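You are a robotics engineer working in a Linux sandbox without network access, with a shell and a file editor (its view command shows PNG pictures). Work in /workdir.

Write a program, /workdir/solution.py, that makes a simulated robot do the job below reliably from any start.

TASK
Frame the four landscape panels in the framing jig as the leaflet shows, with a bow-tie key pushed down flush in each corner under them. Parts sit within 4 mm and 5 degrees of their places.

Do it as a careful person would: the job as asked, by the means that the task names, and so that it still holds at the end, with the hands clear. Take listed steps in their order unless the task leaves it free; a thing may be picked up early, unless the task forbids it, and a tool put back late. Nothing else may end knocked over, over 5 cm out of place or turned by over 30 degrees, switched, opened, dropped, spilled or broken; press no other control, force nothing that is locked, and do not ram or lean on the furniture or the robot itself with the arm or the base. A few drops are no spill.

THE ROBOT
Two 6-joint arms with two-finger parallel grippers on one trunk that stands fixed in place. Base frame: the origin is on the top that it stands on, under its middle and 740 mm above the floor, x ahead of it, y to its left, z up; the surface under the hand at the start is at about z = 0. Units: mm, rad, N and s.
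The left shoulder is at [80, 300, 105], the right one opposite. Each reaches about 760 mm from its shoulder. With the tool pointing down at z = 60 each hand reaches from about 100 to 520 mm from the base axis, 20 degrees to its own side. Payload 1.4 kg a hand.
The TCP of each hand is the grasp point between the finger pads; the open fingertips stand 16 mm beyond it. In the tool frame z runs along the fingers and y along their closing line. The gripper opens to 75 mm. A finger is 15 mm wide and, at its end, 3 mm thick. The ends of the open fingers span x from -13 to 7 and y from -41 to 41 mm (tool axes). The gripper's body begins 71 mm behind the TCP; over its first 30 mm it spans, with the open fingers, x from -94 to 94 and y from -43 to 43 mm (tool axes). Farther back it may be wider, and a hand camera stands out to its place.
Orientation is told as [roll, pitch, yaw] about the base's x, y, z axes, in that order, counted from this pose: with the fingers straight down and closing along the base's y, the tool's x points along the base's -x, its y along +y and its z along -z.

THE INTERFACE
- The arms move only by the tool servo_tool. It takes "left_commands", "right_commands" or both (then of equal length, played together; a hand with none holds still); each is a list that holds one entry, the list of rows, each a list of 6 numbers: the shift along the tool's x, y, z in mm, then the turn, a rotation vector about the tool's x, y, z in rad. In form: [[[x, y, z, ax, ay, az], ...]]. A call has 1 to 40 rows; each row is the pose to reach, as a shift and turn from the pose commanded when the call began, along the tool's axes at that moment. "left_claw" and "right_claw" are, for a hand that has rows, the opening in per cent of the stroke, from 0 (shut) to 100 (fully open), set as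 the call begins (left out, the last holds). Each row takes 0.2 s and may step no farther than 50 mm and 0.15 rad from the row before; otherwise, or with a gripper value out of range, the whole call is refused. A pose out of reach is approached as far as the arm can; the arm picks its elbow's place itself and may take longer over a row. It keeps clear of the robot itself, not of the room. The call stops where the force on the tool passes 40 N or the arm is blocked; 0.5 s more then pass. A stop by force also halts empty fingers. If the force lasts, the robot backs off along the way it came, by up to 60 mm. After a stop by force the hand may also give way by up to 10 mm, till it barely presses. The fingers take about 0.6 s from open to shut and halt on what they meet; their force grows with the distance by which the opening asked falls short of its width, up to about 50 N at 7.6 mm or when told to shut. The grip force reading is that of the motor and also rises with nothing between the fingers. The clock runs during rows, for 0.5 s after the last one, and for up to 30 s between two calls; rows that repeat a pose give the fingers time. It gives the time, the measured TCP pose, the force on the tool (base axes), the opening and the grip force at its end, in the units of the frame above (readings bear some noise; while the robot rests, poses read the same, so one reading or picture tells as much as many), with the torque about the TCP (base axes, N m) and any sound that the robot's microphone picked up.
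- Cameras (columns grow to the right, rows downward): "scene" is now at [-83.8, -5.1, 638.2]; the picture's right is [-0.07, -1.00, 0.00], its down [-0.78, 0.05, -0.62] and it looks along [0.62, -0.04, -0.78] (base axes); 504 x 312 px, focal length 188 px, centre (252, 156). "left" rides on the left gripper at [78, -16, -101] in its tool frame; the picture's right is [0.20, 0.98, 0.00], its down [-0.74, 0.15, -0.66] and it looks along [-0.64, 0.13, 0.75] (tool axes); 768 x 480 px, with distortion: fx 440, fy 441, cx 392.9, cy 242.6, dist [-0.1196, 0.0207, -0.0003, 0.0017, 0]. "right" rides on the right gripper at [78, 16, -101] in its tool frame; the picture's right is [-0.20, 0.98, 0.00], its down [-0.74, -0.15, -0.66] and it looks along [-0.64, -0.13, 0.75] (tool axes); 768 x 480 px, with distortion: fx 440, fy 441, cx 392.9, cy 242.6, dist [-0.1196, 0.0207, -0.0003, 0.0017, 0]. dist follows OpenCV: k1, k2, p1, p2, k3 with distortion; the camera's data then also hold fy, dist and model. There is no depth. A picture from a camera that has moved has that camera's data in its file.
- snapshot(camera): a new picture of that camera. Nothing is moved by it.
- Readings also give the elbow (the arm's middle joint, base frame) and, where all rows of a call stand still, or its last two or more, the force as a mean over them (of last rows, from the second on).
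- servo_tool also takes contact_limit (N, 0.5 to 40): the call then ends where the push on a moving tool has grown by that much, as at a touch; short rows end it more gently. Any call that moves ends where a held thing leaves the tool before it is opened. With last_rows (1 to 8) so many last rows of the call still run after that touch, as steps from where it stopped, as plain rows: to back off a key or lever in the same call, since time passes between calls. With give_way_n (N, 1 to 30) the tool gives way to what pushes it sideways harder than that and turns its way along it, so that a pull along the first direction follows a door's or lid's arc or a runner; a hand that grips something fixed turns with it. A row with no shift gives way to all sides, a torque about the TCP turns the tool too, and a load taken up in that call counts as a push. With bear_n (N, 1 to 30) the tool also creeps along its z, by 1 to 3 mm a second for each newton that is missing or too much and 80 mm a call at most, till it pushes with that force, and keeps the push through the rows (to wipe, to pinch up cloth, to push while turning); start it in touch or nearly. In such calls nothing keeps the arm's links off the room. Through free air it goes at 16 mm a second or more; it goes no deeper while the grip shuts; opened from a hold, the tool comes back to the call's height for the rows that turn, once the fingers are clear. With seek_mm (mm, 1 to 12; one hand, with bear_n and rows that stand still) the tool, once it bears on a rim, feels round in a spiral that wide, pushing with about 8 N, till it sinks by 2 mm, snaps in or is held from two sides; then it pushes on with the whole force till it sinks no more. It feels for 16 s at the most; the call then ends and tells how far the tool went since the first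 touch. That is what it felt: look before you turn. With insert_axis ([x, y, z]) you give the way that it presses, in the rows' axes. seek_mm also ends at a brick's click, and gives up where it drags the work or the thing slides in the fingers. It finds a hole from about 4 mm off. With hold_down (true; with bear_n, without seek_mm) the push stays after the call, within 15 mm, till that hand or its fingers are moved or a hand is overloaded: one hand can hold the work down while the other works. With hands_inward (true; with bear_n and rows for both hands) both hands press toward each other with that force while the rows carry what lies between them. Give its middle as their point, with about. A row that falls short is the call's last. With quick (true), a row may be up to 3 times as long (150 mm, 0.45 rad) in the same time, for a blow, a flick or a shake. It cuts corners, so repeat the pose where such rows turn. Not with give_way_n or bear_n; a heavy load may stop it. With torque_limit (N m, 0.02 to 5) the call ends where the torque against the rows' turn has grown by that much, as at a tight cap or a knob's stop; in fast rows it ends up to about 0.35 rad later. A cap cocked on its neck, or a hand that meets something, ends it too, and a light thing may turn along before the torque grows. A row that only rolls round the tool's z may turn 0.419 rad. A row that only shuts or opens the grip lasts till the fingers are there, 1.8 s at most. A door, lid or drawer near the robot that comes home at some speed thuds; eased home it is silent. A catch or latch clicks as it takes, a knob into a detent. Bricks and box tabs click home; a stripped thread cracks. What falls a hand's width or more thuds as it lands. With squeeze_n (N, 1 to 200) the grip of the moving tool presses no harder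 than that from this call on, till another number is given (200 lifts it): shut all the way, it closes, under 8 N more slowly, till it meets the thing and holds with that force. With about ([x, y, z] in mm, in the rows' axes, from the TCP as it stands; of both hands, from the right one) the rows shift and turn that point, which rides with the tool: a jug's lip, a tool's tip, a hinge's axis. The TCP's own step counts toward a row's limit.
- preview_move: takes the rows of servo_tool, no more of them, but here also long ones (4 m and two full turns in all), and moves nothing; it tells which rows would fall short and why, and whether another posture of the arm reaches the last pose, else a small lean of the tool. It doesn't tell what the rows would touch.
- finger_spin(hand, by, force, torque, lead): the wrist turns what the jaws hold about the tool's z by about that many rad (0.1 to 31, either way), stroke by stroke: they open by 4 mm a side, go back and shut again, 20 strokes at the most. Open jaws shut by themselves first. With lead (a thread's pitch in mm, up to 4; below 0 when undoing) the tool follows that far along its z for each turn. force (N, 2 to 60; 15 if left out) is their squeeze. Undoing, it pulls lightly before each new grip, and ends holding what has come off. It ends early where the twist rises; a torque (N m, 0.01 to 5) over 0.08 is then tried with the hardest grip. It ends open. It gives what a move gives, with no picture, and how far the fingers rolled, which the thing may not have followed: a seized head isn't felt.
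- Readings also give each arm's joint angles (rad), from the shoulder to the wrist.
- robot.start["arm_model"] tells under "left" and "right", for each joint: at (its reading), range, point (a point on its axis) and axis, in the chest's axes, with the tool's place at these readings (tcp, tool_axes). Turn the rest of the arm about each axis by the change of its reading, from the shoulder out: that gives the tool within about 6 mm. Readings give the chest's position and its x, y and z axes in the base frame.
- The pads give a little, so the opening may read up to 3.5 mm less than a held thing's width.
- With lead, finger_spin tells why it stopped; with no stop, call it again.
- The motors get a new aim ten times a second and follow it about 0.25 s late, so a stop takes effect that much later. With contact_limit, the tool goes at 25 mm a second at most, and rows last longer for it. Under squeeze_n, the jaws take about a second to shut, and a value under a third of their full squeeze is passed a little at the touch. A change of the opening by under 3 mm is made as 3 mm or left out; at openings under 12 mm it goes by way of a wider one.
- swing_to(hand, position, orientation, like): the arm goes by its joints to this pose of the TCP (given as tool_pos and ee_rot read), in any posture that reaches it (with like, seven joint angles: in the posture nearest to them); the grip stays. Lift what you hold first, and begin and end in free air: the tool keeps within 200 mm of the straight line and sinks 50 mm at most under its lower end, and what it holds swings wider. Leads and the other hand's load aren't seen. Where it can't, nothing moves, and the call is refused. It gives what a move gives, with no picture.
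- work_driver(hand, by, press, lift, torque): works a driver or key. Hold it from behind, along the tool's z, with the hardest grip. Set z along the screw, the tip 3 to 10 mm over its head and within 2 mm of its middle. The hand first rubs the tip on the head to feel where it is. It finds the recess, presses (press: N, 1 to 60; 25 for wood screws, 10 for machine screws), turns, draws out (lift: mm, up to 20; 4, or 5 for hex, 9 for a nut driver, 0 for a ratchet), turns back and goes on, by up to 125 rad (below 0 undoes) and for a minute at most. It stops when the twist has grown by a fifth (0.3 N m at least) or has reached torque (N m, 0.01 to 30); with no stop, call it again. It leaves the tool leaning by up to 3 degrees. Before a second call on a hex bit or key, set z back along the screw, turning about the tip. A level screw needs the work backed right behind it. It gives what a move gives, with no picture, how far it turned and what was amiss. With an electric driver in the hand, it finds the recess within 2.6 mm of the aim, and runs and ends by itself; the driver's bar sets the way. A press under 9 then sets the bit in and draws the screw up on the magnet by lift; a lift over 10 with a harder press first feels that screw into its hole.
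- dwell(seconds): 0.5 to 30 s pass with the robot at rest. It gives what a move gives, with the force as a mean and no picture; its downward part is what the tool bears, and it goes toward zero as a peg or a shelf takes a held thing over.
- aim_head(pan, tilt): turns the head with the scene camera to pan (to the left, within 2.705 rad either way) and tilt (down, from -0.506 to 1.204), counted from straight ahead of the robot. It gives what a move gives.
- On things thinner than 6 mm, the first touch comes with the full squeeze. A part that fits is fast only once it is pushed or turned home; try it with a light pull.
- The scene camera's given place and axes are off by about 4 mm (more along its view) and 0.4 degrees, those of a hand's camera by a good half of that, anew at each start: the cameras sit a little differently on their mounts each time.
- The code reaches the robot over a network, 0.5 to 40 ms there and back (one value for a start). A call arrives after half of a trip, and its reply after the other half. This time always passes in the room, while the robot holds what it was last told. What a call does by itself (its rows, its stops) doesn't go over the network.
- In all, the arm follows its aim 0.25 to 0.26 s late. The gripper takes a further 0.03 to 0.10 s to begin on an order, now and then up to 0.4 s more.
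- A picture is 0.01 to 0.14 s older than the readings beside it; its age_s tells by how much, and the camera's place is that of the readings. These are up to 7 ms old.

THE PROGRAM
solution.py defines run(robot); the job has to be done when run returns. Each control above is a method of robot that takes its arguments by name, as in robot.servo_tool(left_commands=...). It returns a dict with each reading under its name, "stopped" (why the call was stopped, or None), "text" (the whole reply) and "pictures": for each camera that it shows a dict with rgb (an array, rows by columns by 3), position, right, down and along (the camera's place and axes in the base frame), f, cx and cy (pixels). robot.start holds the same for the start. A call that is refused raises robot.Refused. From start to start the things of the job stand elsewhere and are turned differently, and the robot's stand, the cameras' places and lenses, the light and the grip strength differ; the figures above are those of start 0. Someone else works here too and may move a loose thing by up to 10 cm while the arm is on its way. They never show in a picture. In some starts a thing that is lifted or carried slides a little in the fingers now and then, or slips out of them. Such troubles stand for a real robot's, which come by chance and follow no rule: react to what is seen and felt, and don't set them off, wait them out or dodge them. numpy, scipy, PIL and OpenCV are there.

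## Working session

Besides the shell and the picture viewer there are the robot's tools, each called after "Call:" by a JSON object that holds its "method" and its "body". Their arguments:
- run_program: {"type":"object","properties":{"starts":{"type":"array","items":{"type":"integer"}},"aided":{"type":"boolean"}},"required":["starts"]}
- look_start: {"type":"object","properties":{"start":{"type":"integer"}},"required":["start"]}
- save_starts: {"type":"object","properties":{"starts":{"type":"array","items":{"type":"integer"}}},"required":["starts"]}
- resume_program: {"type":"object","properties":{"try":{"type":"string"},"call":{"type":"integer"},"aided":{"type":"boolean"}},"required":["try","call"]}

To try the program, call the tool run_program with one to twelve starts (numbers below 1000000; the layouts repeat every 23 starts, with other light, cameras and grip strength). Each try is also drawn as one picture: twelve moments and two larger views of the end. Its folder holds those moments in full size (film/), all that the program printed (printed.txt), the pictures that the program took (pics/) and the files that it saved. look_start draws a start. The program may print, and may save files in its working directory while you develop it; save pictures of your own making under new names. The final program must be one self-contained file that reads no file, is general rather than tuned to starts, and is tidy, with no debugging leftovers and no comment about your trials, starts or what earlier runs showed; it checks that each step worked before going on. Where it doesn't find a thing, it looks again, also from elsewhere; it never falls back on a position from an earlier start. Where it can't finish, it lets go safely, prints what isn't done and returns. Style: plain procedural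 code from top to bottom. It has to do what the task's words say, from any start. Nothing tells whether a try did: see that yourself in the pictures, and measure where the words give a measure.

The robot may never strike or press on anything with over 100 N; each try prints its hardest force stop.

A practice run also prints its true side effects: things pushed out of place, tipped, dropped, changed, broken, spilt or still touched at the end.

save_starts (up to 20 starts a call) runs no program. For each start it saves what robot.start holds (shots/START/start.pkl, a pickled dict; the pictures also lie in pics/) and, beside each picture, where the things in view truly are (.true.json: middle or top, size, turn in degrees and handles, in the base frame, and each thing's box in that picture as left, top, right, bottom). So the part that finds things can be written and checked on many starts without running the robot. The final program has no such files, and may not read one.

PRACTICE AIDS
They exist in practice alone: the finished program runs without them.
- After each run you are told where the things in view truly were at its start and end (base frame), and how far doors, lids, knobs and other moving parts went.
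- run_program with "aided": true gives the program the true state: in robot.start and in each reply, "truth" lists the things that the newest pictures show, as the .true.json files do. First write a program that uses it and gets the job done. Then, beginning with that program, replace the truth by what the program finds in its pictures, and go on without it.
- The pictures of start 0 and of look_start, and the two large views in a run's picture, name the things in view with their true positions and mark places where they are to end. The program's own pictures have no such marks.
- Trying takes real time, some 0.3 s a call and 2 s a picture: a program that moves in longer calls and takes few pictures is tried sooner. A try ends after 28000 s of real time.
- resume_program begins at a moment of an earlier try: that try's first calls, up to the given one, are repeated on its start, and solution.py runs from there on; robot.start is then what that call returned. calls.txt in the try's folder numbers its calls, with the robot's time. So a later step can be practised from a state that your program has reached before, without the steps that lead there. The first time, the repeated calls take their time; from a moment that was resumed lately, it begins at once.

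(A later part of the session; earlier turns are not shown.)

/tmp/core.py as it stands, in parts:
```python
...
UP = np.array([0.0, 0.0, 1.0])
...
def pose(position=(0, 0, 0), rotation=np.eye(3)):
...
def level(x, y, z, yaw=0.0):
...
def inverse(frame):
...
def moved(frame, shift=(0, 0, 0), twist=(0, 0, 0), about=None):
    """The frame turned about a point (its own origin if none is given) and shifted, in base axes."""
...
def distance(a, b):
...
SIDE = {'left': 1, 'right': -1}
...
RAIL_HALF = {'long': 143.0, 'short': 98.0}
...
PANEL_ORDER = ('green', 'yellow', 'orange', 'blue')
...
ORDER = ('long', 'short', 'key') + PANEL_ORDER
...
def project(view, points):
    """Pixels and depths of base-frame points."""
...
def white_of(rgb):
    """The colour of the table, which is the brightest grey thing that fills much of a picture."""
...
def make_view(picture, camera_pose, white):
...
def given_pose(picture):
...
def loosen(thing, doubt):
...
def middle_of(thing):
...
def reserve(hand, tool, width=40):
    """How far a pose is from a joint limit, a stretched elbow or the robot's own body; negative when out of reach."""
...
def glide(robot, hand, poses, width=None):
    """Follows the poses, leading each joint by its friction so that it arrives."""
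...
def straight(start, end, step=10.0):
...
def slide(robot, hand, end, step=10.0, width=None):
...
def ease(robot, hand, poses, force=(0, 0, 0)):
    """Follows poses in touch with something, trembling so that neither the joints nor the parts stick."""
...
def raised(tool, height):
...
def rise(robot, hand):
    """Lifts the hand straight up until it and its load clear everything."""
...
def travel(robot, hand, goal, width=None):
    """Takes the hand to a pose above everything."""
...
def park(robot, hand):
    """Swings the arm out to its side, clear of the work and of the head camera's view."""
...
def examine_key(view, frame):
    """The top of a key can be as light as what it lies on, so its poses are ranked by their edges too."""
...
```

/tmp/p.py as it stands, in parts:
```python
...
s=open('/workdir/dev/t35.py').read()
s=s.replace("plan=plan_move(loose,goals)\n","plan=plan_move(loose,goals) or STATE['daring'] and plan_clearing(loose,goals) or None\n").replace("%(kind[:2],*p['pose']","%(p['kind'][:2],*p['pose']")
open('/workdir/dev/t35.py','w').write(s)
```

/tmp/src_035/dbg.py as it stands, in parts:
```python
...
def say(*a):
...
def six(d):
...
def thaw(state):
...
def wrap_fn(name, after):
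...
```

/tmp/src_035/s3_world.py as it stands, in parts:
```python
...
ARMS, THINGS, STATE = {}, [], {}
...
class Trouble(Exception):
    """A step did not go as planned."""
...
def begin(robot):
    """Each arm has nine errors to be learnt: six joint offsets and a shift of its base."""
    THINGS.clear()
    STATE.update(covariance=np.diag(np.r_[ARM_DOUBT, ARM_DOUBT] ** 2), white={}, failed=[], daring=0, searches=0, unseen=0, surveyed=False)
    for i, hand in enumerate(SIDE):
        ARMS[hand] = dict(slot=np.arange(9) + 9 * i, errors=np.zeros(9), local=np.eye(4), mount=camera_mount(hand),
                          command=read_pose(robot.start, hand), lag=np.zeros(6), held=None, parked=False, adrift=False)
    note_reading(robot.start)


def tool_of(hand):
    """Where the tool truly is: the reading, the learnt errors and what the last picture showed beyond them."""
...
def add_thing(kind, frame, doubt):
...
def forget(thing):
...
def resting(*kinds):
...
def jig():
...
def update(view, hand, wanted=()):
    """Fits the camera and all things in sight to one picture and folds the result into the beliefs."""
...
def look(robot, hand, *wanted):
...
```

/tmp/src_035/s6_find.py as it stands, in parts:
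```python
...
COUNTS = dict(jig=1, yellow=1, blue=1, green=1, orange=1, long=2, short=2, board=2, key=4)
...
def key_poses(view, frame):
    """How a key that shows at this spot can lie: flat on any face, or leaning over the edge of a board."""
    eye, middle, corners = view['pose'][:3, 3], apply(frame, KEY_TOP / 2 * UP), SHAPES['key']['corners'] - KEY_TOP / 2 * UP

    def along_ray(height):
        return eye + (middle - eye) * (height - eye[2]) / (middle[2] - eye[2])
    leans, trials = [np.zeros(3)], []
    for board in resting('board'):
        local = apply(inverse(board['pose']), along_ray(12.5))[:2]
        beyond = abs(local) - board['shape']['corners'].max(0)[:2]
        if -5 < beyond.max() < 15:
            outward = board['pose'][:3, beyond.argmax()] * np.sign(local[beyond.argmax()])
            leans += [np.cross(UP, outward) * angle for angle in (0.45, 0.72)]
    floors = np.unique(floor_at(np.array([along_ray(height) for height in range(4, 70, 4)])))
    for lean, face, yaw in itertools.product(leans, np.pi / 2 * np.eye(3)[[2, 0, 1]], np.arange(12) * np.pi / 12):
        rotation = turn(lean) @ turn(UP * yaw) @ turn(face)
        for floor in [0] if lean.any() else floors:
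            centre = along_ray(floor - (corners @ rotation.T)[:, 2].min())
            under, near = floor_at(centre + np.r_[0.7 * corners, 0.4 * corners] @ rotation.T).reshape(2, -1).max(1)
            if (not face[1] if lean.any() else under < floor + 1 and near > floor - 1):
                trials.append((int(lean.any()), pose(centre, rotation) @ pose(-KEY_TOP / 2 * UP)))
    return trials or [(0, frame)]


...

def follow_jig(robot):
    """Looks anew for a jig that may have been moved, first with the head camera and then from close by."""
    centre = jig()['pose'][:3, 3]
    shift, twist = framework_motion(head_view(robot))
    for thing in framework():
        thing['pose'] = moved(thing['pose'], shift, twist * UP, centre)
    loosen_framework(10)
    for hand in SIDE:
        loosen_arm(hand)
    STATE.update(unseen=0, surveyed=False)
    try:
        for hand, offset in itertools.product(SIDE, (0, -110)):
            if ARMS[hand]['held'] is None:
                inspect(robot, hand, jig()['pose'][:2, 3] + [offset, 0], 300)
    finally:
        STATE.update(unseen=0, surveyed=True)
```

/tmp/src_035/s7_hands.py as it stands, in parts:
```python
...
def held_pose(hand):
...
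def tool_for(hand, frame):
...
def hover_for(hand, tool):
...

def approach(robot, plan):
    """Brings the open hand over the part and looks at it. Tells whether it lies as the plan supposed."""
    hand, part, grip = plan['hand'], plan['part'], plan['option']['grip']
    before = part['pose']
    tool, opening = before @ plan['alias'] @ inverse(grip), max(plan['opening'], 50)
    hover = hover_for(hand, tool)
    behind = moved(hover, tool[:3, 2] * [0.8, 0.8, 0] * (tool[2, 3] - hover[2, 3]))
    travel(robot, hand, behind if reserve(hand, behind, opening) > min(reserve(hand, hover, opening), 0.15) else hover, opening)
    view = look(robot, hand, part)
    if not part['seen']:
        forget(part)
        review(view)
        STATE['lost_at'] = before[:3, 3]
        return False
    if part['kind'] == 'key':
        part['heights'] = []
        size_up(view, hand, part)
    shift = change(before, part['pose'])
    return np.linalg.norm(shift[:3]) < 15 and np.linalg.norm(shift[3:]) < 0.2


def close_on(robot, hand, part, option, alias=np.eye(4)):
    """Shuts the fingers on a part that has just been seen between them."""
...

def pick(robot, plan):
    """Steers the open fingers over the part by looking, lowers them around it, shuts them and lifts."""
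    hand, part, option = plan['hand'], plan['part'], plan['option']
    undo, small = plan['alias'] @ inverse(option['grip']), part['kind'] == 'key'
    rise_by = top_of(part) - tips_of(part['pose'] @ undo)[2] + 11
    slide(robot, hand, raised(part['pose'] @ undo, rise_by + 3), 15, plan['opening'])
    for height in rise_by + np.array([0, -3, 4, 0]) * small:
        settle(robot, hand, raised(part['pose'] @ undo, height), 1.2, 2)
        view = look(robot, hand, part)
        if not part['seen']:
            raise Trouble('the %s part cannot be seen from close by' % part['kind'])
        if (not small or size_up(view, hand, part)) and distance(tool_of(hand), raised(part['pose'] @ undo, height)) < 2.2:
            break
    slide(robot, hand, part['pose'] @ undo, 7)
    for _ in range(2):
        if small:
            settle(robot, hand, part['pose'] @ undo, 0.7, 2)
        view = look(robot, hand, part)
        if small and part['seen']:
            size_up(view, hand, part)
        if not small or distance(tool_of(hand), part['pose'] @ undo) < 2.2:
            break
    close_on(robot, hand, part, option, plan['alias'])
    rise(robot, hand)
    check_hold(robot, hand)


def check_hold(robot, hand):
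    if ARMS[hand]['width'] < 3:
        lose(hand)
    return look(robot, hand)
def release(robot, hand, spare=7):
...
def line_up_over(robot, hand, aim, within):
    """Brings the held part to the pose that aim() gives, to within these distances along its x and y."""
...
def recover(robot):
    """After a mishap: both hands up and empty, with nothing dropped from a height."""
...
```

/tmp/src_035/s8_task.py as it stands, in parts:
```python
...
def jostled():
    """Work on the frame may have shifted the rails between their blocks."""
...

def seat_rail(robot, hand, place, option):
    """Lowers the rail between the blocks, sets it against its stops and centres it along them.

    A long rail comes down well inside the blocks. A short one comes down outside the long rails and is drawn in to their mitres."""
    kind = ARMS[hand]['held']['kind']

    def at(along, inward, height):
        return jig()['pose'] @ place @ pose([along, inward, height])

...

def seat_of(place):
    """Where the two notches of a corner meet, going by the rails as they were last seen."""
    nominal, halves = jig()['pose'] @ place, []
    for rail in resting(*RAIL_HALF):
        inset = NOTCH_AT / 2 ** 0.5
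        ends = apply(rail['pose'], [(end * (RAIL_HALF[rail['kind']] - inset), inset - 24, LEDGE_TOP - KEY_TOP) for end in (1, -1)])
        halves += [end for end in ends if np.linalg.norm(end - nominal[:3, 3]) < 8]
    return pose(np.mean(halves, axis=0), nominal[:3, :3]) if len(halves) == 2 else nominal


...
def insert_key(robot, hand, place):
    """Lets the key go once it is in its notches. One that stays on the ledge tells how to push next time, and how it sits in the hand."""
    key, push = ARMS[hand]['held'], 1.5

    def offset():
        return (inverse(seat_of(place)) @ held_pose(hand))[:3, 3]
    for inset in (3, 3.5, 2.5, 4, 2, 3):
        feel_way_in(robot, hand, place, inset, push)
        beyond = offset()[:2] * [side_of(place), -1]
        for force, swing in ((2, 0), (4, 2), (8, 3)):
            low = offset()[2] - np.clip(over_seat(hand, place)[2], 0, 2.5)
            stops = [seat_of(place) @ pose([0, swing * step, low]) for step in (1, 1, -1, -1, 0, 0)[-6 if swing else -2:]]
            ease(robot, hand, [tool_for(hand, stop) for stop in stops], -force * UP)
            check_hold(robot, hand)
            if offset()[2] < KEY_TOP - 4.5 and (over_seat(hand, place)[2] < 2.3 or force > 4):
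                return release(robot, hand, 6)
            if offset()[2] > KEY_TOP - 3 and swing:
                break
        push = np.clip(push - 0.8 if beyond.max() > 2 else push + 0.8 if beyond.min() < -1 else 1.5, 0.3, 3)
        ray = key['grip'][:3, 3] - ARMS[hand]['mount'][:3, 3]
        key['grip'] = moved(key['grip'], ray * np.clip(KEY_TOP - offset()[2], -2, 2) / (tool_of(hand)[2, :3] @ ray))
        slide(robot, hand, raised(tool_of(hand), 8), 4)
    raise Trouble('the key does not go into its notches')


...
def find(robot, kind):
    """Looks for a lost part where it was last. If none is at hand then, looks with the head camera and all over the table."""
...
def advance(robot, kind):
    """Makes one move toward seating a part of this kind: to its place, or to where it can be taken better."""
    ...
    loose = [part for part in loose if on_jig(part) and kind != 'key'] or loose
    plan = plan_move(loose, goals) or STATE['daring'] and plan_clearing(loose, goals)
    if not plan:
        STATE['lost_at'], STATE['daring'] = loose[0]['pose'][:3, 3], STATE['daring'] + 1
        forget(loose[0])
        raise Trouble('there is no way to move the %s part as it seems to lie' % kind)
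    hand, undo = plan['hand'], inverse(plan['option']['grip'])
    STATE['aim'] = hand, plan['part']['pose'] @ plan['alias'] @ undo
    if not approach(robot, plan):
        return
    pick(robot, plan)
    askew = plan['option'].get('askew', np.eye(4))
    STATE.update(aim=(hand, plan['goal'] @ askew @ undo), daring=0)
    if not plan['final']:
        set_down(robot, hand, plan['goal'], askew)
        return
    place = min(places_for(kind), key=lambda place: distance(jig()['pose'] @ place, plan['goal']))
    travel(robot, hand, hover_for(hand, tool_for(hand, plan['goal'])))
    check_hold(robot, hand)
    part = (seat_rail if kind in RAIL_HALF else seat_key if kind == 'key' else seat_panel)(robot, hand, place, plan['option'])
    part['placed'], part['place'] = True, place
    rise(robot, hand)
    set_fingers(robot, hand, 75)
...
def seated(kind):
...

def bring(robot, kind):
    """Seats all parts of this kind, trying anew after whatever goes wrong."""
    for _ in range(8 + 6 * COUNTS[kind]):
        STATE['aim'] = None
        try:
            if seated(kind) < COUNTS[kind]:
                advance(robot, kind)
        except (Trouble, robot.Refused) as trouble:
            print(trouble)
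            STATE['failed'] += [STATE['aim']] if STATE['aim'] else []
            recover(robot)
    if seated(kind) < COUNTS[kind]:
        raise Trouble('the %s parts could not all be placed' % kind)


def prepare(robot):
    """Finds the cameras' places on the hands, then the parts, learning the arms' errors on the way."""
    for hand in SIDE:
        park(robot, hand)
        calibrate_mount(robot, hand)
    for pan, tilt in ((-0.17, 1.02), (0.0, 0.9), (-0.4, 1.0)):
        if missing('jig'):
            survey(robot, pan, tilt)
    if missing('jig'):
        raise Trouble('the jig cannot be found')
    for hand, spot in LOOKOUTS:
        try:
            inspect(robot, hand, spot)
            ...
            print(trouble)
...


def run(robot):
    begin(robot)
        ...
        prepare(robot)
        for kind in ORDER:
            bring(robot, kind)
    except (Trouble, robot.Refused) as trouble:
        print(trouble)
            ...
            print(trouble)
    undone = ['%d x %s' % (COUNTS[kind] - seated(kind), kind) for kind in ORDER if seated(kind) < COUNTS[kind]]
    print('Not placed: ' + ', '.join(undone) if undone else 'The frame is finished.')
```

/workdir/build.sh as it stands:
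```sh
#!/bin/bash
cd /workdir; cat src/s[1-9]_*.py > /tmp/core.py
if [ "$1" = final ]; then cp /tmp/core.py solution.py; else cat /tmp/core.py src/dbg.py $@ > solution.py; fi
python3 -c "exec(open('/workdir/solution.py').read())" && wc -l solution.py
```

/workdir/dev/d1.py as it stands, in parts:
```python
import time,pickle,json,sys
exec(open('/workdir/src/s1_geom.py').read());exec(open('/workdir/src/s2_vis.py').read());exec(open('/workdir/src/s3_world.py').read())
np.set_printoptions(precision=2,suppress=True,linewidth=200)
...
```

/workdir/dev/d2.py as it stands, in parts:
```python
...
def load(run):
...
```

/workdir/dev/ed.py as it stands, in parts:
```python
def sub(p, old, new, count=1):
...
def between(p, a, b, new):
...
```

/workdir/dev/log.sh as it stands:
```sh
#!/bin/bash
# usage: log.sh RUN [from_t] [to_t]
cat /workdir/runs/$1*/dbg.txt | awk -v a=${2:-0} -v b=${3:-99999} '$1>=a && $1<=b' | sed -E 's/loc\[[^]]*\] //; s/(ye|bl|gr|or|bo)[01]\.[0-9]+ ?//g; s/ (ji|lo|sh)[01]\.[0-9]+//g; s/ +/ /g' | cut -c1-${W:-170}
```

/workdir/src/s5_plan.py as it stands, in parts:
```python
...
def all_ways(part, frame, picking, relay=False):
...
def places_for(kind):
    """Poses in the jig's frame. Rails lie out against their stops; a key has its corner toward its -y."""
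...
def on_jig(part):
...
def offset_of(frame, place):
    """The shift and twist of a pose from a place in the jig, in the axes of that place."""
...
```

```bash
cd /workdir && python3 - <<'E'
exec(open('/workdir/dev/ed.py').read())
# a key balanced on a bevelled edge
sub('s6_find.py', '''"""How a key that shows at this spot can lie: flat on any face, or leaning over the edge of a board."""''',
 '''"""How a key that shows at this spot can lie: flat on any face, balanced on a bevel, or leaning over the edge of a board."""''')
sub('s6_find.py', '''    for lean, face, yaw in itertools.product(leans, np.pi / 2 * np.eye(3)[[2, 0, 1]], np.arange(12) * np.pi / 12):
''','''    faces = np.pi / 4 * np.array([(0, 0, 2), (2, 0, 0), (0, 2, 0), (1, 0, 0), (-1, 0, 0)])
    for lean, face, yaw in itertools.product(leans, faces, np.arange(12) * np.pi / 12):
        balanced = 0 < abs(face[0]) < 1
''')
sub('s6_find.py', '''            if (not face[1] if lean.any() else under < floor + 1 and near > floor - 1):
                trials.append((int(lean.any()), pose''','''            if (not (face[1] or balanced) if lean.any() else under < floor + 1 and near > floor - 1):
                trials.append((int(lean.any() or balanced), pose''')
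# rails
between('s8_task.py','def seat_rail','def seat_of','''def rail_path(hand, place, step, *stops):
    """Tool poses that take the held rail through these stops: along, inward and up from its place."""
    tools = [tool_of(hand)] + [tool_for(hand, jig()['pose'] @ place @ pose(stop)) for stop in stops]
    return [tool for a, b in zip(tools, tools[1:]) for tool in straight(a, b, step)]


def centre_rail(robot, hand, place, option):
    """Sets the held rail against its stops and midway along them, and lets go to see how it lies."""
    for within in (0.5, 0.6, 0.75, 0.9, 1.1, 1.3, np.inf):
        for height in (1.5, -1.5):
            ease(robot, hand, rail_path(hand, place, 1.5, (0, -1, height)), -0.8 * (jig()['pose'] @ place)[:3, 1])
        jostled()
        rail = release(robot, hand, 20)
        look(robot, hand, rail)
        miss = offset_of(rail['pose'], place)
        if not rail['seen'] or abs(miss[0]) < within and abs(miss[1]) + 100 * abs(miss[5]) < 2 * within:
            return rail
        close_on(robot, hand, rail, option)


def seat_rail(robot, hand, place, option):
    """Lowers the rail between the blocks and centres it.

    A long rail comes down well inside the blocks. A short one comes down outside the long rails and is drawn in to their mitres."""
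    kind = ARMS[hand]['held']['kind']
    start, top = (4, 22) if kind == 'long' else (-4, 44)
    for attempt in range(3):
        inward, swing = (4 if kind == 'long' else 1) + 2.5 * attempt, 2.5 * attempt
        line_up_over(robot, hand, lambda: jig()['pose'] @ place @ pose([0, start, top]), (1.4, 1.7))
        glide(robot, hand, rail_path(hand, place, 7, (0, start, 17)))
        stops = (0, inward, 15), (swing, inward, 11), (-swing, inward, 7), (0, inward, 1.5)
        ease(robot, hand, rail_path(hand, place, 2.5, *stops), -1.5 * UP)
        jostled()
        check_hold(robot, hand)
        height = offset_of(held_pose(hand), place)[2]
        if height < 5:
            return centre_rail(robot, hand, place, option)
        start -= 2.5 * (height > 15.5)
        slide(robot, hand, raised(tool_of(hand), max(top - height, 3)), 7)
    raise Trouble('the %s rail does not go down between the blocks' % kind)


def true_up(robot, corner):
    """Centres anew those rails of a corner that lie off their places and hold no key yet."""
    keys = [key['pose'] for key in resting('key') if key['placed']]
    for rail in resting(*RAIL_HALF):
        meets, *keyed = [abs((inverse(rail['pose']) @ frame)[1, 3]) < 24 for frame in [seat_of(corner)] + keys]
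        if rail['placed'] and meets and not any(keyed) and abs(offset_of(rail['pose'], rail['place'])[:2]).max() > 0.9:
            for way in all_ways(rail, rail['pose'], True)[:1]:
                hand, plan = way['hand'], dict(way, part=rail)
                hover_at(robot, plan)
                take_hold(robot, plan)
                centre_rail(robot, hand, rail['place'], way['option'])
                rail['placed'] = True
                rise(robot, hand)
                look(robot, hand, rail)


''')
sub('s8_task.py',"""    raise Trouble('the key does not go into its notches')""","""    STATE['misfit'] = place
    raise Trouble('the key does not go into its notches')""")
sub('s8_task.py',"""        follow_jig(robot)
    find(robot, kind)""","""        follow_jig(robot)
    if 'misfit' in STATE:
        true_up(robot, STATE.pop('misfit'))
    find(robot, kind)""")
sub('s8_task.py',"""    if not approach(robot, plan):
        return
    pick(robot, plan)
""","""    if not approach(robot, plan):
        STATE['balks'] += 1
        if STATE['balks'] > 2:
            raise Trouble('the %s part does not lie as it seemed to' % kind)
        return
    pick(robot, plan)
""")
sub('s8_task.py',"@ askew @ undo), daring=0)","@ askew @ undo), daring=0, balks=0)")
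sub('s3_world.py',"white={}, failed=[], daring=0, searches=0, unseen=0, surveyed=False)","white={}, failed=[], surveyed=False)\n    STATE.update(daring=0, balks=0, searches=0, unseen=0)")
between('s8_task.py','def bring','def prepare','''def unfinished():
    return [kind for kind in ORDER if seated(kind) < COUNTS[kind]]


def assemble(robot):
    """Seats the parts in the leaflet's order, trying anew after whatever goes wrong."""
    moves = {kind: 8 + 6 * COUNTS[kind] for kind in ORDER}
    while unfinished():
        kind, STATE['aim'] = unfinished()[0], None
        if not moves[kind]:
            raise Trouble('the %s parts could not all be placed' % kind)
        moves[kind] -= 1
        try:
            advance(robot, kind)
        except (Trouble, robot.Refused) as trouble:
            print(trouble)
            STATE['failed'] += [STATE['aim']] if STATE['aim'] else []
            recover(robot)


''')
sub('s8_task.py',"""        for kind in ORDER:
            bring(robot, kind)
""","""        assemble(robot)
""")
sub('s8_task.py',"for kind in ORDER if seated(kind) < COUNTS[kind]]\n    print(","for kind in unfinished()]\n    print(")
between('s7_hands.py','def approach','    if not part[\'seen\']:\n        forget(part)','''def hover_at(robot, plan):
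    """Brings the open hand over the part and looks at it."""
    hand, part = plan['hand'], plan['part']
    tool, opening = part['pose'] @ plan['alias'] @ inverse(plan['option']['grip']), max(plan['opening'], 50)
    hover = hover_for(hand, tool)
    behind = moved(hover, tool[:3, 2] * [0.8, 0.8, 0] * (tool[2, 3] - hover[2, 3]))
    travel(robot, hand, behind if reserve(hand, behind, opening) > min(reserve(hand, hover, opening), 0.15) else hover, opening)
    return look(robot, hand, part)


def approach(robot, plan):
    """Tells from close by whether the part lies as the plan supposed."""
    hand, part, before = plan['hand'], plan['part'], plan['part']['pose']
    view = hover_at(robot, plan)
''')
sub('s7_hands.py','''def pick(robot, plan):
    """Steers the open fingers over the part by looking, lowers them around it, shuts them and lifts."""''','''def take_hold(robot, plan):
    """Steers the open fingers over the part by looking, lowers them around it and shuts them."""''')
sub('s7_hands.py','''    close_on(robot, hand, part, option, plan['alias'])
    rise(robot, hand)
    check_hold(robot, hand)
''','''    close_on(robot, hand, part, option, plan['alias'])


def pick(robot, plan):
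    take_hold(robot, plan)
    rise(robot, plan['hand'])
    check_hold(robot, plan['hand'])
''')
E
cat > dev/e61.py <<'E'

wrap_fn('follow_jig', lambda r, robot: say('PRINT', 'FOLLOW', jig()['pose'][:2, 3].round()))
wrap_fn('feel_way_in', lambda r, robot, hand, place, inset, push: say('FEEL', inset, push))
wrap_fn('true_up', lambda r, robot, corner: say('PRINT', 'TRUEUP'))
wrap_fn('approach', lambda r, robot, plan: say('APPROACH', r, plan['part']['seen'], plan['part']['pose'][:3, 3], plan['part']['pose'][2, :3]))
E
cat > dev/e62.py <<'E'


def experiment(robot):
    begin(robot)
    prepare(robot)
    say('THINGS', [(t['kind'], t['pose'][:3, 3].round()) for t in THINGS])
    for kind in RAIL_HALF:
        for rail in resting(kind):
            rail['place'] = min(places_for(kind), key=lambda p: distance(jig()['pose'] @ p, rail['pose']))
            rail['placed'] = True
            say('RAIL', kind, six(offset_of(rail['pose'], rail['place'])))
    for key in resting('key'):
        if on_jig(key):
            forget(key)
    for spot in ((248, -213), (382, -213)):
        place = min(places_for('key'), key=lambda p: np.linalg.norm((jig()['pose'] @ p)[:2, 3] - spot))
        key = add_thing('key', seat_of(place), [0.2, 0.2, 0.2, 0.005, 0.005, 0.005])
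        key.update(placed=True, place=place, merit=1, seen=True)
    STATE['misfit'] = min(places_for('key'), key=lambda p: np.linalg.norm((jig()['pose'] @ p)[:2, 3] - (382, 12)))
    for kind in PANEL_ORDER:
        ORDER_.remove(kind)
    assemble(robot)
    for hand in SIDE:
        park(robot, hand)
    print('The end', unfinished())


ORDER_ = list(ORDER)


def unfinished():
    return [kind for kind in ORDER_ if seated(kind) < COUNTS[kind]]
E
./build.sh dev/e61.py dev/e62.py; sed -n '/^def begin/,/^def put/p' src/s3_world.py | head -90; grep -n "def on_jig" -A4 src/*.py; grep -n "^ORDER\|^COUNTS" src/*.py
```

```text
2414 solution.py
def begin(robot):
    """Each arm has nine errors to be learnt: six joint offsets and a shift of its base."""
    THINGS.clear()
    STATE.update(covariance=np.diag(np.r_[ARM_DOUBT, ARM_DOUBT] ** 2), white={}, failed=[], surveyed=False)
    STATE.update(daring=0, balks=0, searches=0, unseen=0)
    for i, hand in enumerate(SIDE):
        ARMS[hand] = dict(slot=np.arange(9) + 9 * i, errors=np.zeros(9), local=np.eye(4), mount=camera_mount(hand),
                          command=read_pose(robot.start, hand), lag=np.zeros(6), held=None, parked=False, adrift=False)
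    note_reading(robot.start)


def tool_of(hand):
    """Where the tool truly is: the reading, the learnt errors and what the last picture showed beyond them."""
    arm = ARMS[hand]
    return arm['local'] @ moved(forward(hand, arm['joints'] + arm['errors'][:6]), arm['errors'][6:])


def motor_joints(hand, tool):
    """The readings at which the tool is truly at this pose."""
    arm = ARMS[hand]
    joints = joints_for(hand, moved(inverse(arm['local']) @ tool, -arm['errors'][6:]))
    if joints is None:
        raise Trouble('a pose is out of reach')
    return joints - arm['errors'][:6]


def add_thing(kind, frame, doubt):
    size = len(STATE['covariance'])
    STATE['covariance'] = np.pad(STATE['covariance'], (0, 6))
    THINGS.append(dict(kind=kind, shape=SHAPES[kind], slot=np.arange(6) + size, placed=False))
    put(THINGS[-1], frame, doubt)
    return THINGS[-1]


def put(thing, frame, doubt):
src/s5_plan.py:211:def on_jig(part):
src/s5_plan.py-212-    return (abs(apply(inverse(jig()['pose']) @ part['pose'], part['shape']['inside'])[:, :2]) < DECKS['jig'][:2]).all(1).any()
src/s5_plan.py-213-
src/s5_plan.py-214-
src/s5_plan.py-215-def side_of(place):
src/s1_geom.py:147:ORDER = ('long', 'short', 'key') + PANEL_ORDER
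src/s6_find.py:5:COUNTS = dict(jig=1, yellow=1, blue=1, green=1, orange=1, long=2, short=2, board=2, key=4)
```

Call:
{"method": "resume_program", "body": {"try": "035_start105", "call": 343, "aided": true}}

```text
start 105: the program ran to its end; ended at 2170 s after 546 calls; force stops 0; side effects: long rail is still touched; picture: runs/036_start105/film.png
truly, at the start (base frame, mm): framing jig middle [315.0, -100.0, 13.0], turned -90.0 degrees; long frame rail middle [315.0, 116.0, 27.0], turned 0.0 degrees; short frame rail middle [433.0, 270.0, 27.0], turned 90.0 degrees; bow-tie key middle [153.0, 33.0, 7.0], turned -27.0 degrees; bow-tie key middle [154.0, 301.0, 13.0], turned 136.0 degrees; long frame rail middle [295.0, -322.0, 27.0], turned 178.0 degrees; short frame rail middle [409.0, -479.0, 27.0], turned 88.0 degrees; bow-tie key middle [286.0, -594.0, 7.0], turned 7.0 degrees; bow-tie key middle [152.0, -554.0, 16.0], turned -151.0 degrees; green landscape panel middle [326.0, -467.0, 21.0], turned 175.0 degrees; yellow landscape panel middle [267.0, 260.0, 21.0], turned -1.0 degrees; orange landscape panel middle [243.0, -465.0, 21.0], turned 179.0 degrees; blue landscape panel middle [350.0, 260.0, 21.0], turned 3.0 degrees; moulding board middle [315.0, 230.0, 5.0], turned -90.0 degrees; picture board middle [292.0, -436.0, 5.0], turned -92.0 degrees; framing leaflet middle [606.0, -234.0, 133.0], turned -84.0 degrees
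truly, at the end (base frame, mm): 
truly, parts that move: titanium white pail handle turns from -126 (shut) to 126 (open) degrees: 126 at the start, 126 to 126 on the way, 126 at the end
The run crashed 2169.8 | line 1818, in check_hold | return look(robot, hand) | line 2268, in outer | r = inner(*a, **k) | line 877, in look | view = hand_view(robot, hand) | line 741, in hand_view | picture = robot.snapshot(camera=hand)['pictures'][hand] | line 2246, in call | raise KeyError('out of real time') | KeyError: 'out of real time'
sim 2170 s, real 3304 s, calls 546
```

```bash
cd /workdir && grep -v " look \| ease \|TEXT" runs/036_start105/dbg.txt | cut -c1-260 | head -120
```

```text
 646.2 mount left True [0.6 -1.0 -3.2 -0.1 -0.0 0.0]
 653.5 mount right True [-1.4 -2.6 2.5 -0.2 0.1 0.1]
 654.6 survey 6 ji(441,-119,131) gr(333,-464,175) ye(282,267,-2) or(250,-461,178) bl(365,266,2) sh(318,-217,7) sh(255,-167,-88) bo(299,-430,88) bo(330,235,90)
 777.1 THINGS [('jig', array([ 441., -119.,    0.])), ('green', array([ 331., -470.,    8.])), ('yellow', array([276., 260.,   9.])), ('orange', array([ 248., -466.,    9.])), ('blue', array([361., 259.,   8.])), ('board', array([ 295., -438.,    0.])), ('boar
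 777.1 RAIL long [-42.1 51.4 0.3 -0.3 0.4 138.3]
 777.1 RAIL long [-140.0 -60.8 1.6 -0.2 1.1 -40.8]
 777.1 RAIL short [-2.7 -88.9 8.3 -31.7 19.1 -19.4]
 777.1 RAIL short [183.0 91.1 60.0 46.1 120.2 111.4]
 807.5 PRINT FOLLOW [ 441. -117.]
 929.7 PRINT the long part has slipped out of the hand
 946.9 PRINT there is no way to move the long part as it seems to lie
1008.6 PRINT FOLLOW [405. -45.]
1008.6 PLAN long [311. -49.] right relay [ 135. -150.] pitch 26 cost 6.1 open 27.8
1030.1 APPROACH False False [311.47 -48.92  74.  ] [-0.01 -0.36  0.93]
1030.1 DONE long 1 call 85
1030.1 PRINT there is no way to move the long part as it seems to lie
1046.5 PRINT there is no way to move the long part as it seems to lie
1103.3 PRINT FOLLOW [405. -45.]
1103.3 PRINT there is no way to move the long part as it seems to lie
1119.8 PLAN long [322. -24.] left final [452.  14.] pitch 34 cost 0.8 open 27.8
1141.5 APPROACH True True [323.79 -25.08  13.42] [-0.    0.02  1.  ]
1148.9 PRINT the long part cannot be seen from close by
1185.2 PRINT FOLLOW [405. -45.]
1185.2 PLAN long [322. -25.] left final [452.  14.] pitch 26 cost 1.8 open 27.8
1200.2 APPROACH True True [322.16 -25.18  14.22] [-0.    0.01  1.  ]
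1213.7 picked w 9.5 grip err [-3.2 0.1 2.7 -0.2 -3.8 -0.5]
1225.6 PRINT the jig does not show where it was
1246.0 PRINT FOLLOW [405. -45.]
1275.9 PLAN long [ 140. -165.] left final [449.  -1.] pitch 17 cost 2.5 open 27.8
1278.8 APPROACH True True [ 139.2  -164.83    5.97] [-0.07 -0.05  1.  ]
1297.2 picked w 9.5 grip err [-1.5 0.2 0.7 -0.1 0.4 -0.1]
1394.5 PRINT the long rail does not go down between the blocks
1414.7 PRINT FOLLOW [401. -60.]
1446.0 PLAN long [ 142. -160.] left final [449.  -3.] pitch 34 cost 2.6 open 27.8
1447.9 APPROACH True True [ 142.07 -158.16    7.31] [-0.04 -0.16  0.99]
1466.1 picked w 9.7 grip err [-0.2 0.1 2.1 -0.5 0.2 0.0]
1478.7 PRINT the jig does not show where it was
1498.1 PRINT FOLLOW [401. -61.]
1529.8 PLAN long [ 142. -158.] left final [449.  -4.] pitch 34 cost 4.9 open 27.8
1531.8 APPROACH True True [ 142.19 -157.83    7.73] [-0.04 -0.17  0.98]
1550.2 picked w 9.7 grip err [0.1 0.1 2.9 -0.5 -0.3 -0.1]
1562.7 PRINT the jig does not show where it was
1581.9 PRINT FOLLOW [400. -61.]
1612.8 PLAN long [ 141. -156.] left final [449.  -4.] pitch 34 cost 5.0 open 27.8
1614.9 APPROACH True True [ 140.7  -156.      7.69] [-0.04 -0.17  0.98]
1627.7 picked w 9.7 grip err [0.1 0.0 2.2 -0.2 -0.9 0.1]
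1640.8 PRINT the jig does not show where it was
1659.7 PRINT FOLLOW [401. -61.]
1725.4 PRINT FOLLOW [400. -63.]
1725.4 PLAN long [ 140. -152.] left final [448.  -6.] pitch 26 cost 6.2 open 27.8
1743.5 APPROACH True True [ 141.09 -151.04    8.38] [-0.03 -0.2   0.98]
1761.6 picked w 9.5 grip err [0.3 0.1 2.3 -0.3 0.2 0.1]
1781.6 PRINT the jig does not show where it was
1801.2 PRINT FOLLOW [399. -64.]
1832.3 PLAN long [ 141. -150.] left final [448.  -7.] pitch 17 cost 8.4 open 27.8
1837.7 APPROACH True True [ 141.6  -147.91    9.74] [-0.06 -0.19  0.98]
1862.1 picked w 9.3 grip err [-1.1 0.4 2.5 -0.2 -2.6 -1.1]
1875.7 PRINT the jig does not show where it was
1895.0 PRINT FOLLOW [398. -66.]
1926.8 PLAN long [ 139. -143.] left final [447.  -8.] pitch 34 cost 9.0 open 27.8
1931.3 APPROACH True True [ 139.22 -147.19   10.17] [-0.05 -0.16  0.99]
1949.6 picked w 9.7 grip err [-0.7 0.1 2.2 -0.8 -0.3 -0.1]
1962.2 PRINT the jig does not show where it was
1982.1 PRINT FOLLOW [397. -65.]
2014.5 PLAN long [ 140. -150.] left final [446.  -8.] pitch 34 cost 9.5 open 27.8
2019.4 APPROACH False False [ 139.77 -149.91    8.23] [-0.05 -0.13  0.99]
2019.4 DONE long 1 call 509
2019.4 PLAN long [ 305. -106.] right final [446.  -7.] pitch 34 cost 5.7 open 27.8
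2044.4 APPROACH False False [ 304.83 -105.77   55.02] [-0.11 -0.39  0.91]
2044.4 DONE long 1 call 512
2059.6 PRINT there is no way to move the long part as it seems to lie
2119.0 PRINT FOLLOW [398. -64.]
2119.0 PLAN long [ 131. -145.] left final [446.  -7.] pitch 17 cost 9.4 open 27.8
2138.8 APPROACH True True [ 131.49 -147.37   -0.92] [-0.    0.02  1.  ]
2157.0 picked w 9.5 grip err [-1.8 0.2 2.2 -0.2 0.3 0.2]
2169.8 left errors [-0.56  0.99 -0.51 -0.98 -1.64  0.7 ] [-5.41  1.35 -0.68]
2169.8 right errors [-0.12 -0.84  0.5  -0.21  0.77  0.89] [-0.44  1.99 -2.56]
```

View /workdir/runs/036_start105/film.png

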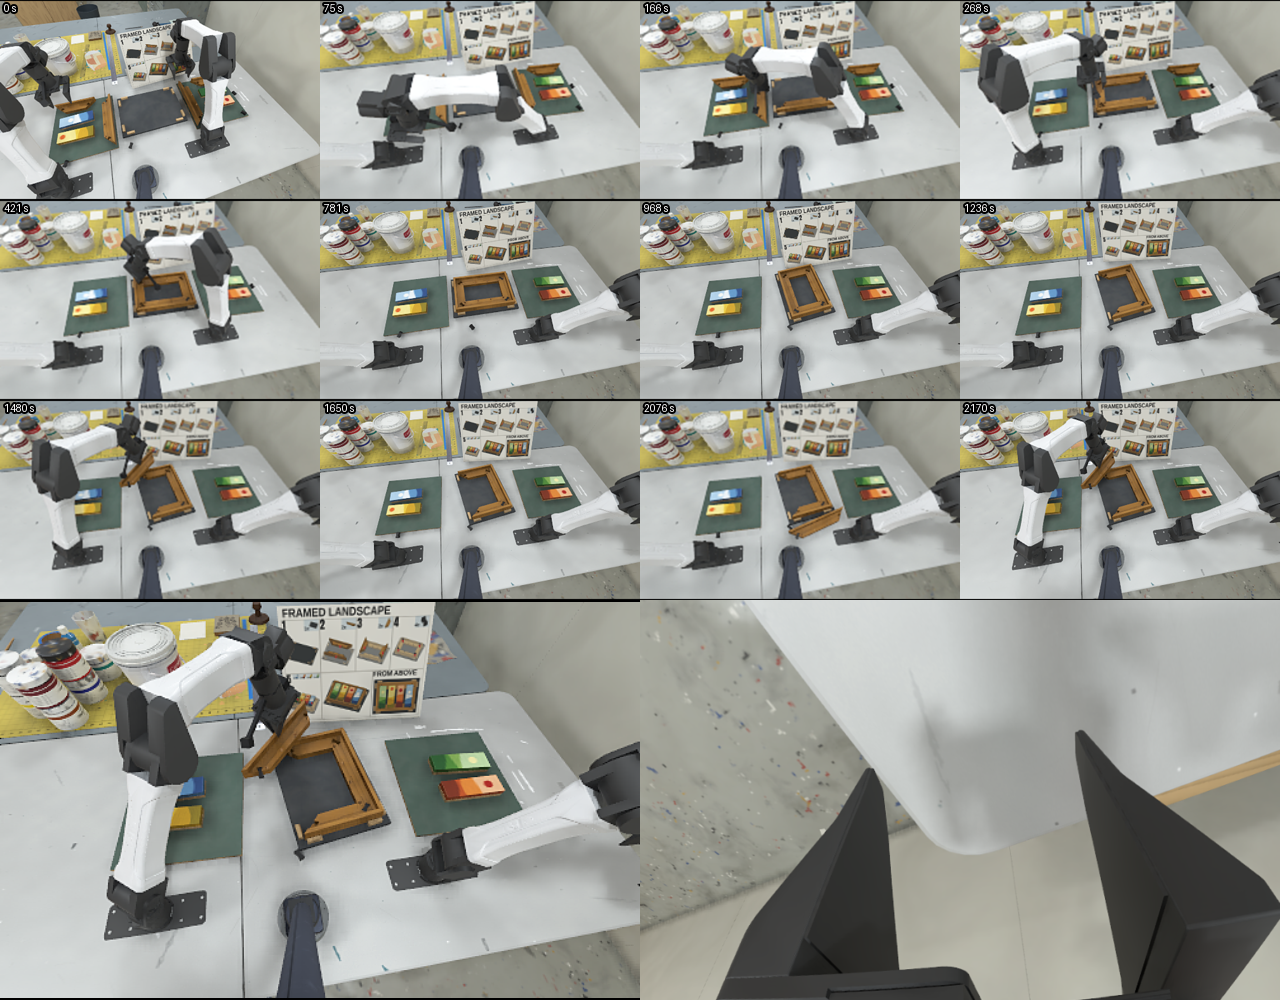

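```bash
cd /workdir && cat > dev/e63.py <<'E'

LIMIT, WATCHDOG = 330, 400


def experiment(robot):
    begin(robot)
    prepare(robot)
    for kind in RAIL_HALF:
        for _ in range(5):
            if seated(kind) < 2:
                advance(robot, kind)
    for spot in ((1, 1), (-1, -1)):
        corner = max(places_for('key'), key=lambda p: p[:2, 3] @ spot)
        for rail in resting(*RAIL_HALF):
            if abs((inverse(rail['pose']) @ seat_of(corner))[1, 3]) < 24:
                rail['pose'] = rail['pose'] @ pose([1.6, 0, 0])
                loosen(rail, [1.5, 1.5, 0, 0, 0, 0])
        true_up(robot, corner)
    for hand in SIDE:
        park(robot, hand)
    print('The end', unfinished())
E
./build.sh dev/e61.py dev/e63.py; cat > /tmp/t4.py <<'E'
exec(open('/workdir/dev/d2.py').read())
import time
L=load('034_start19'); st=L[min(L)]['state']
for n in ('385_right','388_right','390_right','393_right','396_left','402_right','414_left','431_right'):
    thaw(st); THINGS.clear()
    j=json.load(open('/workdir/runs/035_start105/pics/%s.json'%n))
    j=j.get('camera',j) if isinstance(j.get('camera',None),dict) else j
    pic=dict(j,rgb=np.array(Image.open('/workdir/runs/035_start105/pics/%s.png'%n).convert('RGB')))
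    view=make_view(pic,given_pose(pic),white_of(pic['rgb']))
    px={'385_right':(408,213),'388_right':(392,88),'390_right':(392,203),'393_right':(394,192),'396_left':(398,55),'402_right':(393,187),'414_left':(406,55),'431_right':(398,103)}[n]
    g=np.array([(x,y,9.) for x in range(60,240) for y in range(-110,70)]); u=project(view,g)[0]
    c=g[np.linalg.norm(u-px,axis=1).argmin()]
    t=time.time(); fit=examine_key(view,level(c[0],c[1],0,0))
    print(n,c,'merit %.2f agr %.2f'%(fit['merit'],fit['agreement']),'up row',fit['pose'][2,:3],'mid',middle_of(fit),'%.1fs'%(time.time()-t))
E
timeout 100 python3 /tmp/t4.py
```

```text
2403 solution.py
385_right [139. -20.   9.] merit 0.61 agr 0.72 up row [-0.04  0.67  0.74] mid [139.54 -18.75  11.3 ] 0.2s
388_right [135. -17.   9.] merit 0.58 agr 0.72 up row [0.06 0.72 0.7 ] mid [136.03 -19.94  12.92] 0.2s
390_right [135. -18.   9.] merit 0.61 agr 0.78 up row [-0.05  0.63  0.78] mid [135.09 -20.66  11.32] 0.1s
393_right [135. -22.   9.] merit 0.67 agr 0.84 up row [-0.03  0.62  0.79] mid [134.39 -22.17  11.22] 0.1s
396_left [147. -13.   9.] merit 0.62 agr 0.82 up row [-0.04  0.62  0.78] mid [148.34 -14.61   9.64] 0.2s
402_right [135. -22.   9.] merit 0.49 agr 0.67 up row [-0.01  0.63  0.77] mid [134.99 -22.46  10.84] 0.1s
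414_left [150. -16.   9.] merit 0.72 agr 0.81 up row [0.06 0.63 0.78] mid [149.82 -14.78  10.38] 0.2s
431_right [135. -18.   9.] merit 0.83 agr 0.91 up row [0.04 0.74 0.67] mid [136.13 -20.23  13.36] 0.2s
```

Call:
{"method": "run_program", "body": {"starts": [105], "aided": true}}

```text
start 105: the program ran to its end; ended at 232 s after 127 calls; force stops 0; side effects: short rail is still touched; picture: runs/037_start105/film.png
truly, at the start (base frame, mm): framing jig middle [315.0, -100.0, 13.0], turned -90.0 degrees; long frame rail middle [315.0, 116.0, 27.0], turned 0.0 degrees; short frame rail middle [433.0, 270.0, 27.0], turned 90.0 degrees; bow-tie key middle [153.0, 33.0, 7.0], turned -27.0 degrees; bow-tie key middle [154.0, 301.0, 13.0], turned 136.0 degrees; long frame rail middle [295.0, -322.0, 27.0], turned 178.0 degrees; short frame rail middle [409.0, -479.0, 27.0], turned 88.0 degrees; bow-tie key middle [286.0, -594.0, 7.0], turned 7.0 degrees; bow-tie key middle [152.0, -554.0, 16.0], turned -151.0 degrees; green landscape panel middle [326.0, -467.0, 21.0], turned 175.0 degrees; yellow landscape panel middle [267.0, 260.0, 21.0], turned -1.0 degrees; orange landscape panel middle [243.0, -465.0, 21.0], turned 179.0 degrees; blue landscape panel middle [350.0, 260.0, 21.0], turned 3.0 degrees; moulding board middle [315.0, 230.0, 5.0], turned -90.0 degrees; picture board middle [292.0, -436.0, 5.0], turned -92.0 degrees; framing leaflet middle [606.0, -234.0, 133.0], turned -84.0 degrees
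truly, at the end (base frame, mm): framing jig middle [315.0, -100.0, 13.0], turned -90.0 degrees; long frame rail middle [390.0, -101.0, 32.0], turned 90.0 degrees; short frame rail middle [316.0, 20.0, 33.0], turned 180.0 degrees; bow-tie key middle [153.0, 33.0, 7.0], turned -27.0 degrees; bow-tie key middle [154.0, 301.0, 13.0], turned 136.0 degrees; long frame rail middle [240.0, -99.0, 32.0], turned -90.0 degrees; short frame rail middle [409.0, -479.0, 27.0], turned 88.0 degrees; bow-tie key middle [286.0, -594.0, 7.0], turned 7.0 degrees; green landscape panel middle [326.0, -467.0, 21.0], turned 175.0 degrees; yellow landscape panel middle [267.0, 260.0, 21.0], turned -1.0 degrees; orange landscape panel middle [243.0, -465.0, 21.0], turned 179.0 degrees; blue landscape panel middle [350.0, 260.0, 21.0], turned 3.0 degrees; moulding board middle [315.0, 230.0, 5.0], turned -90.0 degrees; picture board middle [292.0, -436.0, 5.0], turned -92.0 degrees; framing leaflet middle [606.0, -234.0, 133.0], turned -84.0 degrees
truly, parts that move: titanium white pail handle turns from -126 (shut) to 126 (open) degrees: 126 at the start, 126 to 126 on the way, 126 at the end
The run crashed  231.7 [rows + lead + tremble, rows[-1] + SHAKE[4:]]) | line 992, in play | if not send(robot, hand, poses[first:first + 40], width): | line 966, in send | reply = robot.servo_tool(**{hand + '_commands': [[np.r_[step[:3, 3], turn_of(step)].tolist() for step in steps]]}, **claw) | line 2246, in call | raise KeyError('out of real time') | KeyError: 'out of real time'
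sim 232 s, real 330 s, calls 127
```

```bash
cd /workdir; grep -h "^sim" runs/034_*/printed.txt runs/03[0-3]_*/printed.txt | head -40 | tr '\n' ';'; echo; uptime; ps aux --sort=-%cpu | head -4 | cut -c1-160; W=200 dev/log.sh 037_start105 150 300 | grep -v ease | tail -32; ls -ld --time-style=full-iso runs/035_*/film.png | awk '{print $7,$9}'
```

```text
sim 698 s, real 1087 s, calls 407;sim 884 s, real 1365 s, calls 505;sim 863 s, real 1351 s, calls 494;sim 1128 s, real 1830 s, calls 642;sim 766 s, real 1209 s, calls 435;sim 1107 s, real 1795 s, calls 638;sim 1070 s, real 1725 s, calls 607;sim 712 s, real 1124 s, calls 420;sim 1956 s, real 2797 s, calls 1092;sim 1073 s, real 1882 s, calls 549;sim 761 s, real 1142 s, calls 443;sim 1672 s, real 2736 s, calls 909;sim 294 s, real 533 s, calls 171;sim 290 s, real 520 s, calls 166;sim 310 s, real 577 s, calls 179;sim 276 s, real 499 s, calls 160;sim 239 s, real 443 s, calls 141;sim 249 s, real 478 s, calls 149;sim 255 s, real 471 s, calls 130;sim 310 s, real 560 s, calls 184;sim 249 s, real 451 s, calls 144;sim 315 s, real 552 s, calls 169;sim 304 s, real 541 s, calls 180;sim 327 s, real 601 s, calls 186;sim 1166 s, real 1931 s, calls 637;sim 872 s, real 1387 s, calls 511;sim 931 s, real 1427 s, calls 518;sim 1565 s, real 2481 s, calls 812;sim 936 s, real 1479 s, calls 532;sim 943 s, real 1544 s, calls 555;sim 872 s, real 1411 s, calls 520;sim 1231 s, real 1829 s, calls 554;sim 1299 s, real 1875 s, calls 507;sim 1121 s, real 1836 s, calls 629;sim 903 s, real 1502 s, calls 537;sim 824 s, real 1283 s, calls 468;sim os: [199.4, 121.7, 23.6];sim [197.3 125.4  40. ];sim [196.8 125.   40.2] 30.0;sim 30 s, real 41 s, calls 6;
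 05:09:39 up 1 day, 21:29,  0 users,  load average: 0.01, 0.04, 0.01
USER       PID %CPU %MEM    VSZ   RSS TTY      STAT START   TIME COMMAND
root         1  0.3  0.3  68768 15960 ?        S<Ll  2026   8:25 /process_api --firecracker-init --addr 0.0.0.0:2024 --max-ws-buffer-size 32768 --block-local-co
root     14956  0.1  0.0      0     0 ?        I    05:02   0:00 [kdamond.0]
 151.4 look 78 r | held 0.90 off[-4.2 1.1 50.3 0.5 1.4 -0.6]
 159.4 look 82 r | held 0.93 off[-1.1 4.0 22.0 0.1 0.1 0.1] TRUE[-2.0 4.0 22.4 t1 y0]
 163.6 look 85 r | held 0.92 off[-1.0 3.9 1.0 -0.2 0.3 0.1] TRUE[-2.0 4.0 1.4 t1 y0]
 169.9 look 89 r TRUE[-1.0 0.0 0.4 t0 y0] | off[-0.5 0.4 -0.2 0.3 -0.2 0.0]
 177.3 look 94 r TRUE[-1.0 0.0 0.4 t0 y0] | off[-0.9 0.1 0.2 0.3 -0.1 0.0]
 184.4 look 99 r TRUE[-1.0 0.0 0.4 t0 y0] | off[-0.3 0.1 0.1 0.4 -0.1 0.1]
 187.2 look 102 r TRUE[-1.0 0.0 0.4 t0 y0] | off[-0.3 0.2 0.1 0.4 -0.1 0.1]
 187.2 DONE long 2 call 102
 187.2 PLAN short [443. 268.] left final [323. 17.] pitch 9 cost 1.1 open 27.8
 199.6 look 105 l 
 199.6 APPROACH True True [442.88 267.71 9.21] [0. 0. 1.]
 203.1 look 108 l 
 204.6 look 110 l 
 207.7 look 113 l | held 0.95
 207.7 picked w 9.3 grip err [0.1 0.2 -0.5 -0.6 -0.0 0.0]
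 211.7 look 115 l | held 0.87 off[4.2 -1.3 48.9 -0.6 -0.8 -0.3]
 216.9 look 118 l | held 0.90 off[0.1 -4.6 43.2 -0.2 -0.1 0.1]
 222.1 look 121 l | held 0.86 off[-1.0 1.2 1.2 0.1 0.2 -0.0] TRUE[-1.0 1.0 1.4 t1 y0]
 228.0 look 125 l TRUE[-1.0 0.0 0.4 t0 y0] | off[-0.8 1.2 0.4 0.9 0.0 0.0]
 231.7 [rows + lead + tremble, rows[-1] + SHAKE[4:]]) | line 992, in play | if not send(robot, hand, poses[first:first + 40], width): | line 966, in send | reply = robot.servo_tool(**{hand + '_command
 231.7 PRINT The run crashed 231.7 [rows + lead + tremble, rows[-1] + SHAKE[4:]]) | line 992, in play | if not send(robot, hand, poses[first:first + 40], width): | line 966, in send | reply = robot.se
 231.7 left errors [-0.21 0.46 -0.94 -0.77 -1.73 0.84] [ 1.45 2.35 -1.27]
 231.7 right errors [-0.16 0.07 0.29 -0.94 0.75 1.12] [ 2.7 -1.38 0.11]
00:00:00.000000000 runs/035_start100/film.png
00:00:00.000000000 runs/035_start101/film.png
00:00:00.000000000 runs/035_start102/film.png
00:00:00.000000000 runs/035_start103/film.png
00:00:00.000000000 runs/035_start104/film.png
00:00:00.000000000 runs/035_start105/film.png
00:00:00.000000000 runs/035_start106/film.png
00:00:00.000000000 runs/035_start107/film.png
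00:00:00.000000000 runs/035_start108/film.png
00:00:00.000000000 runs/035_start109/film.png
00:00:00.000000000 runs/035_start110/film.png
00:00:00.000000000 runs/035_start111/film.png
```

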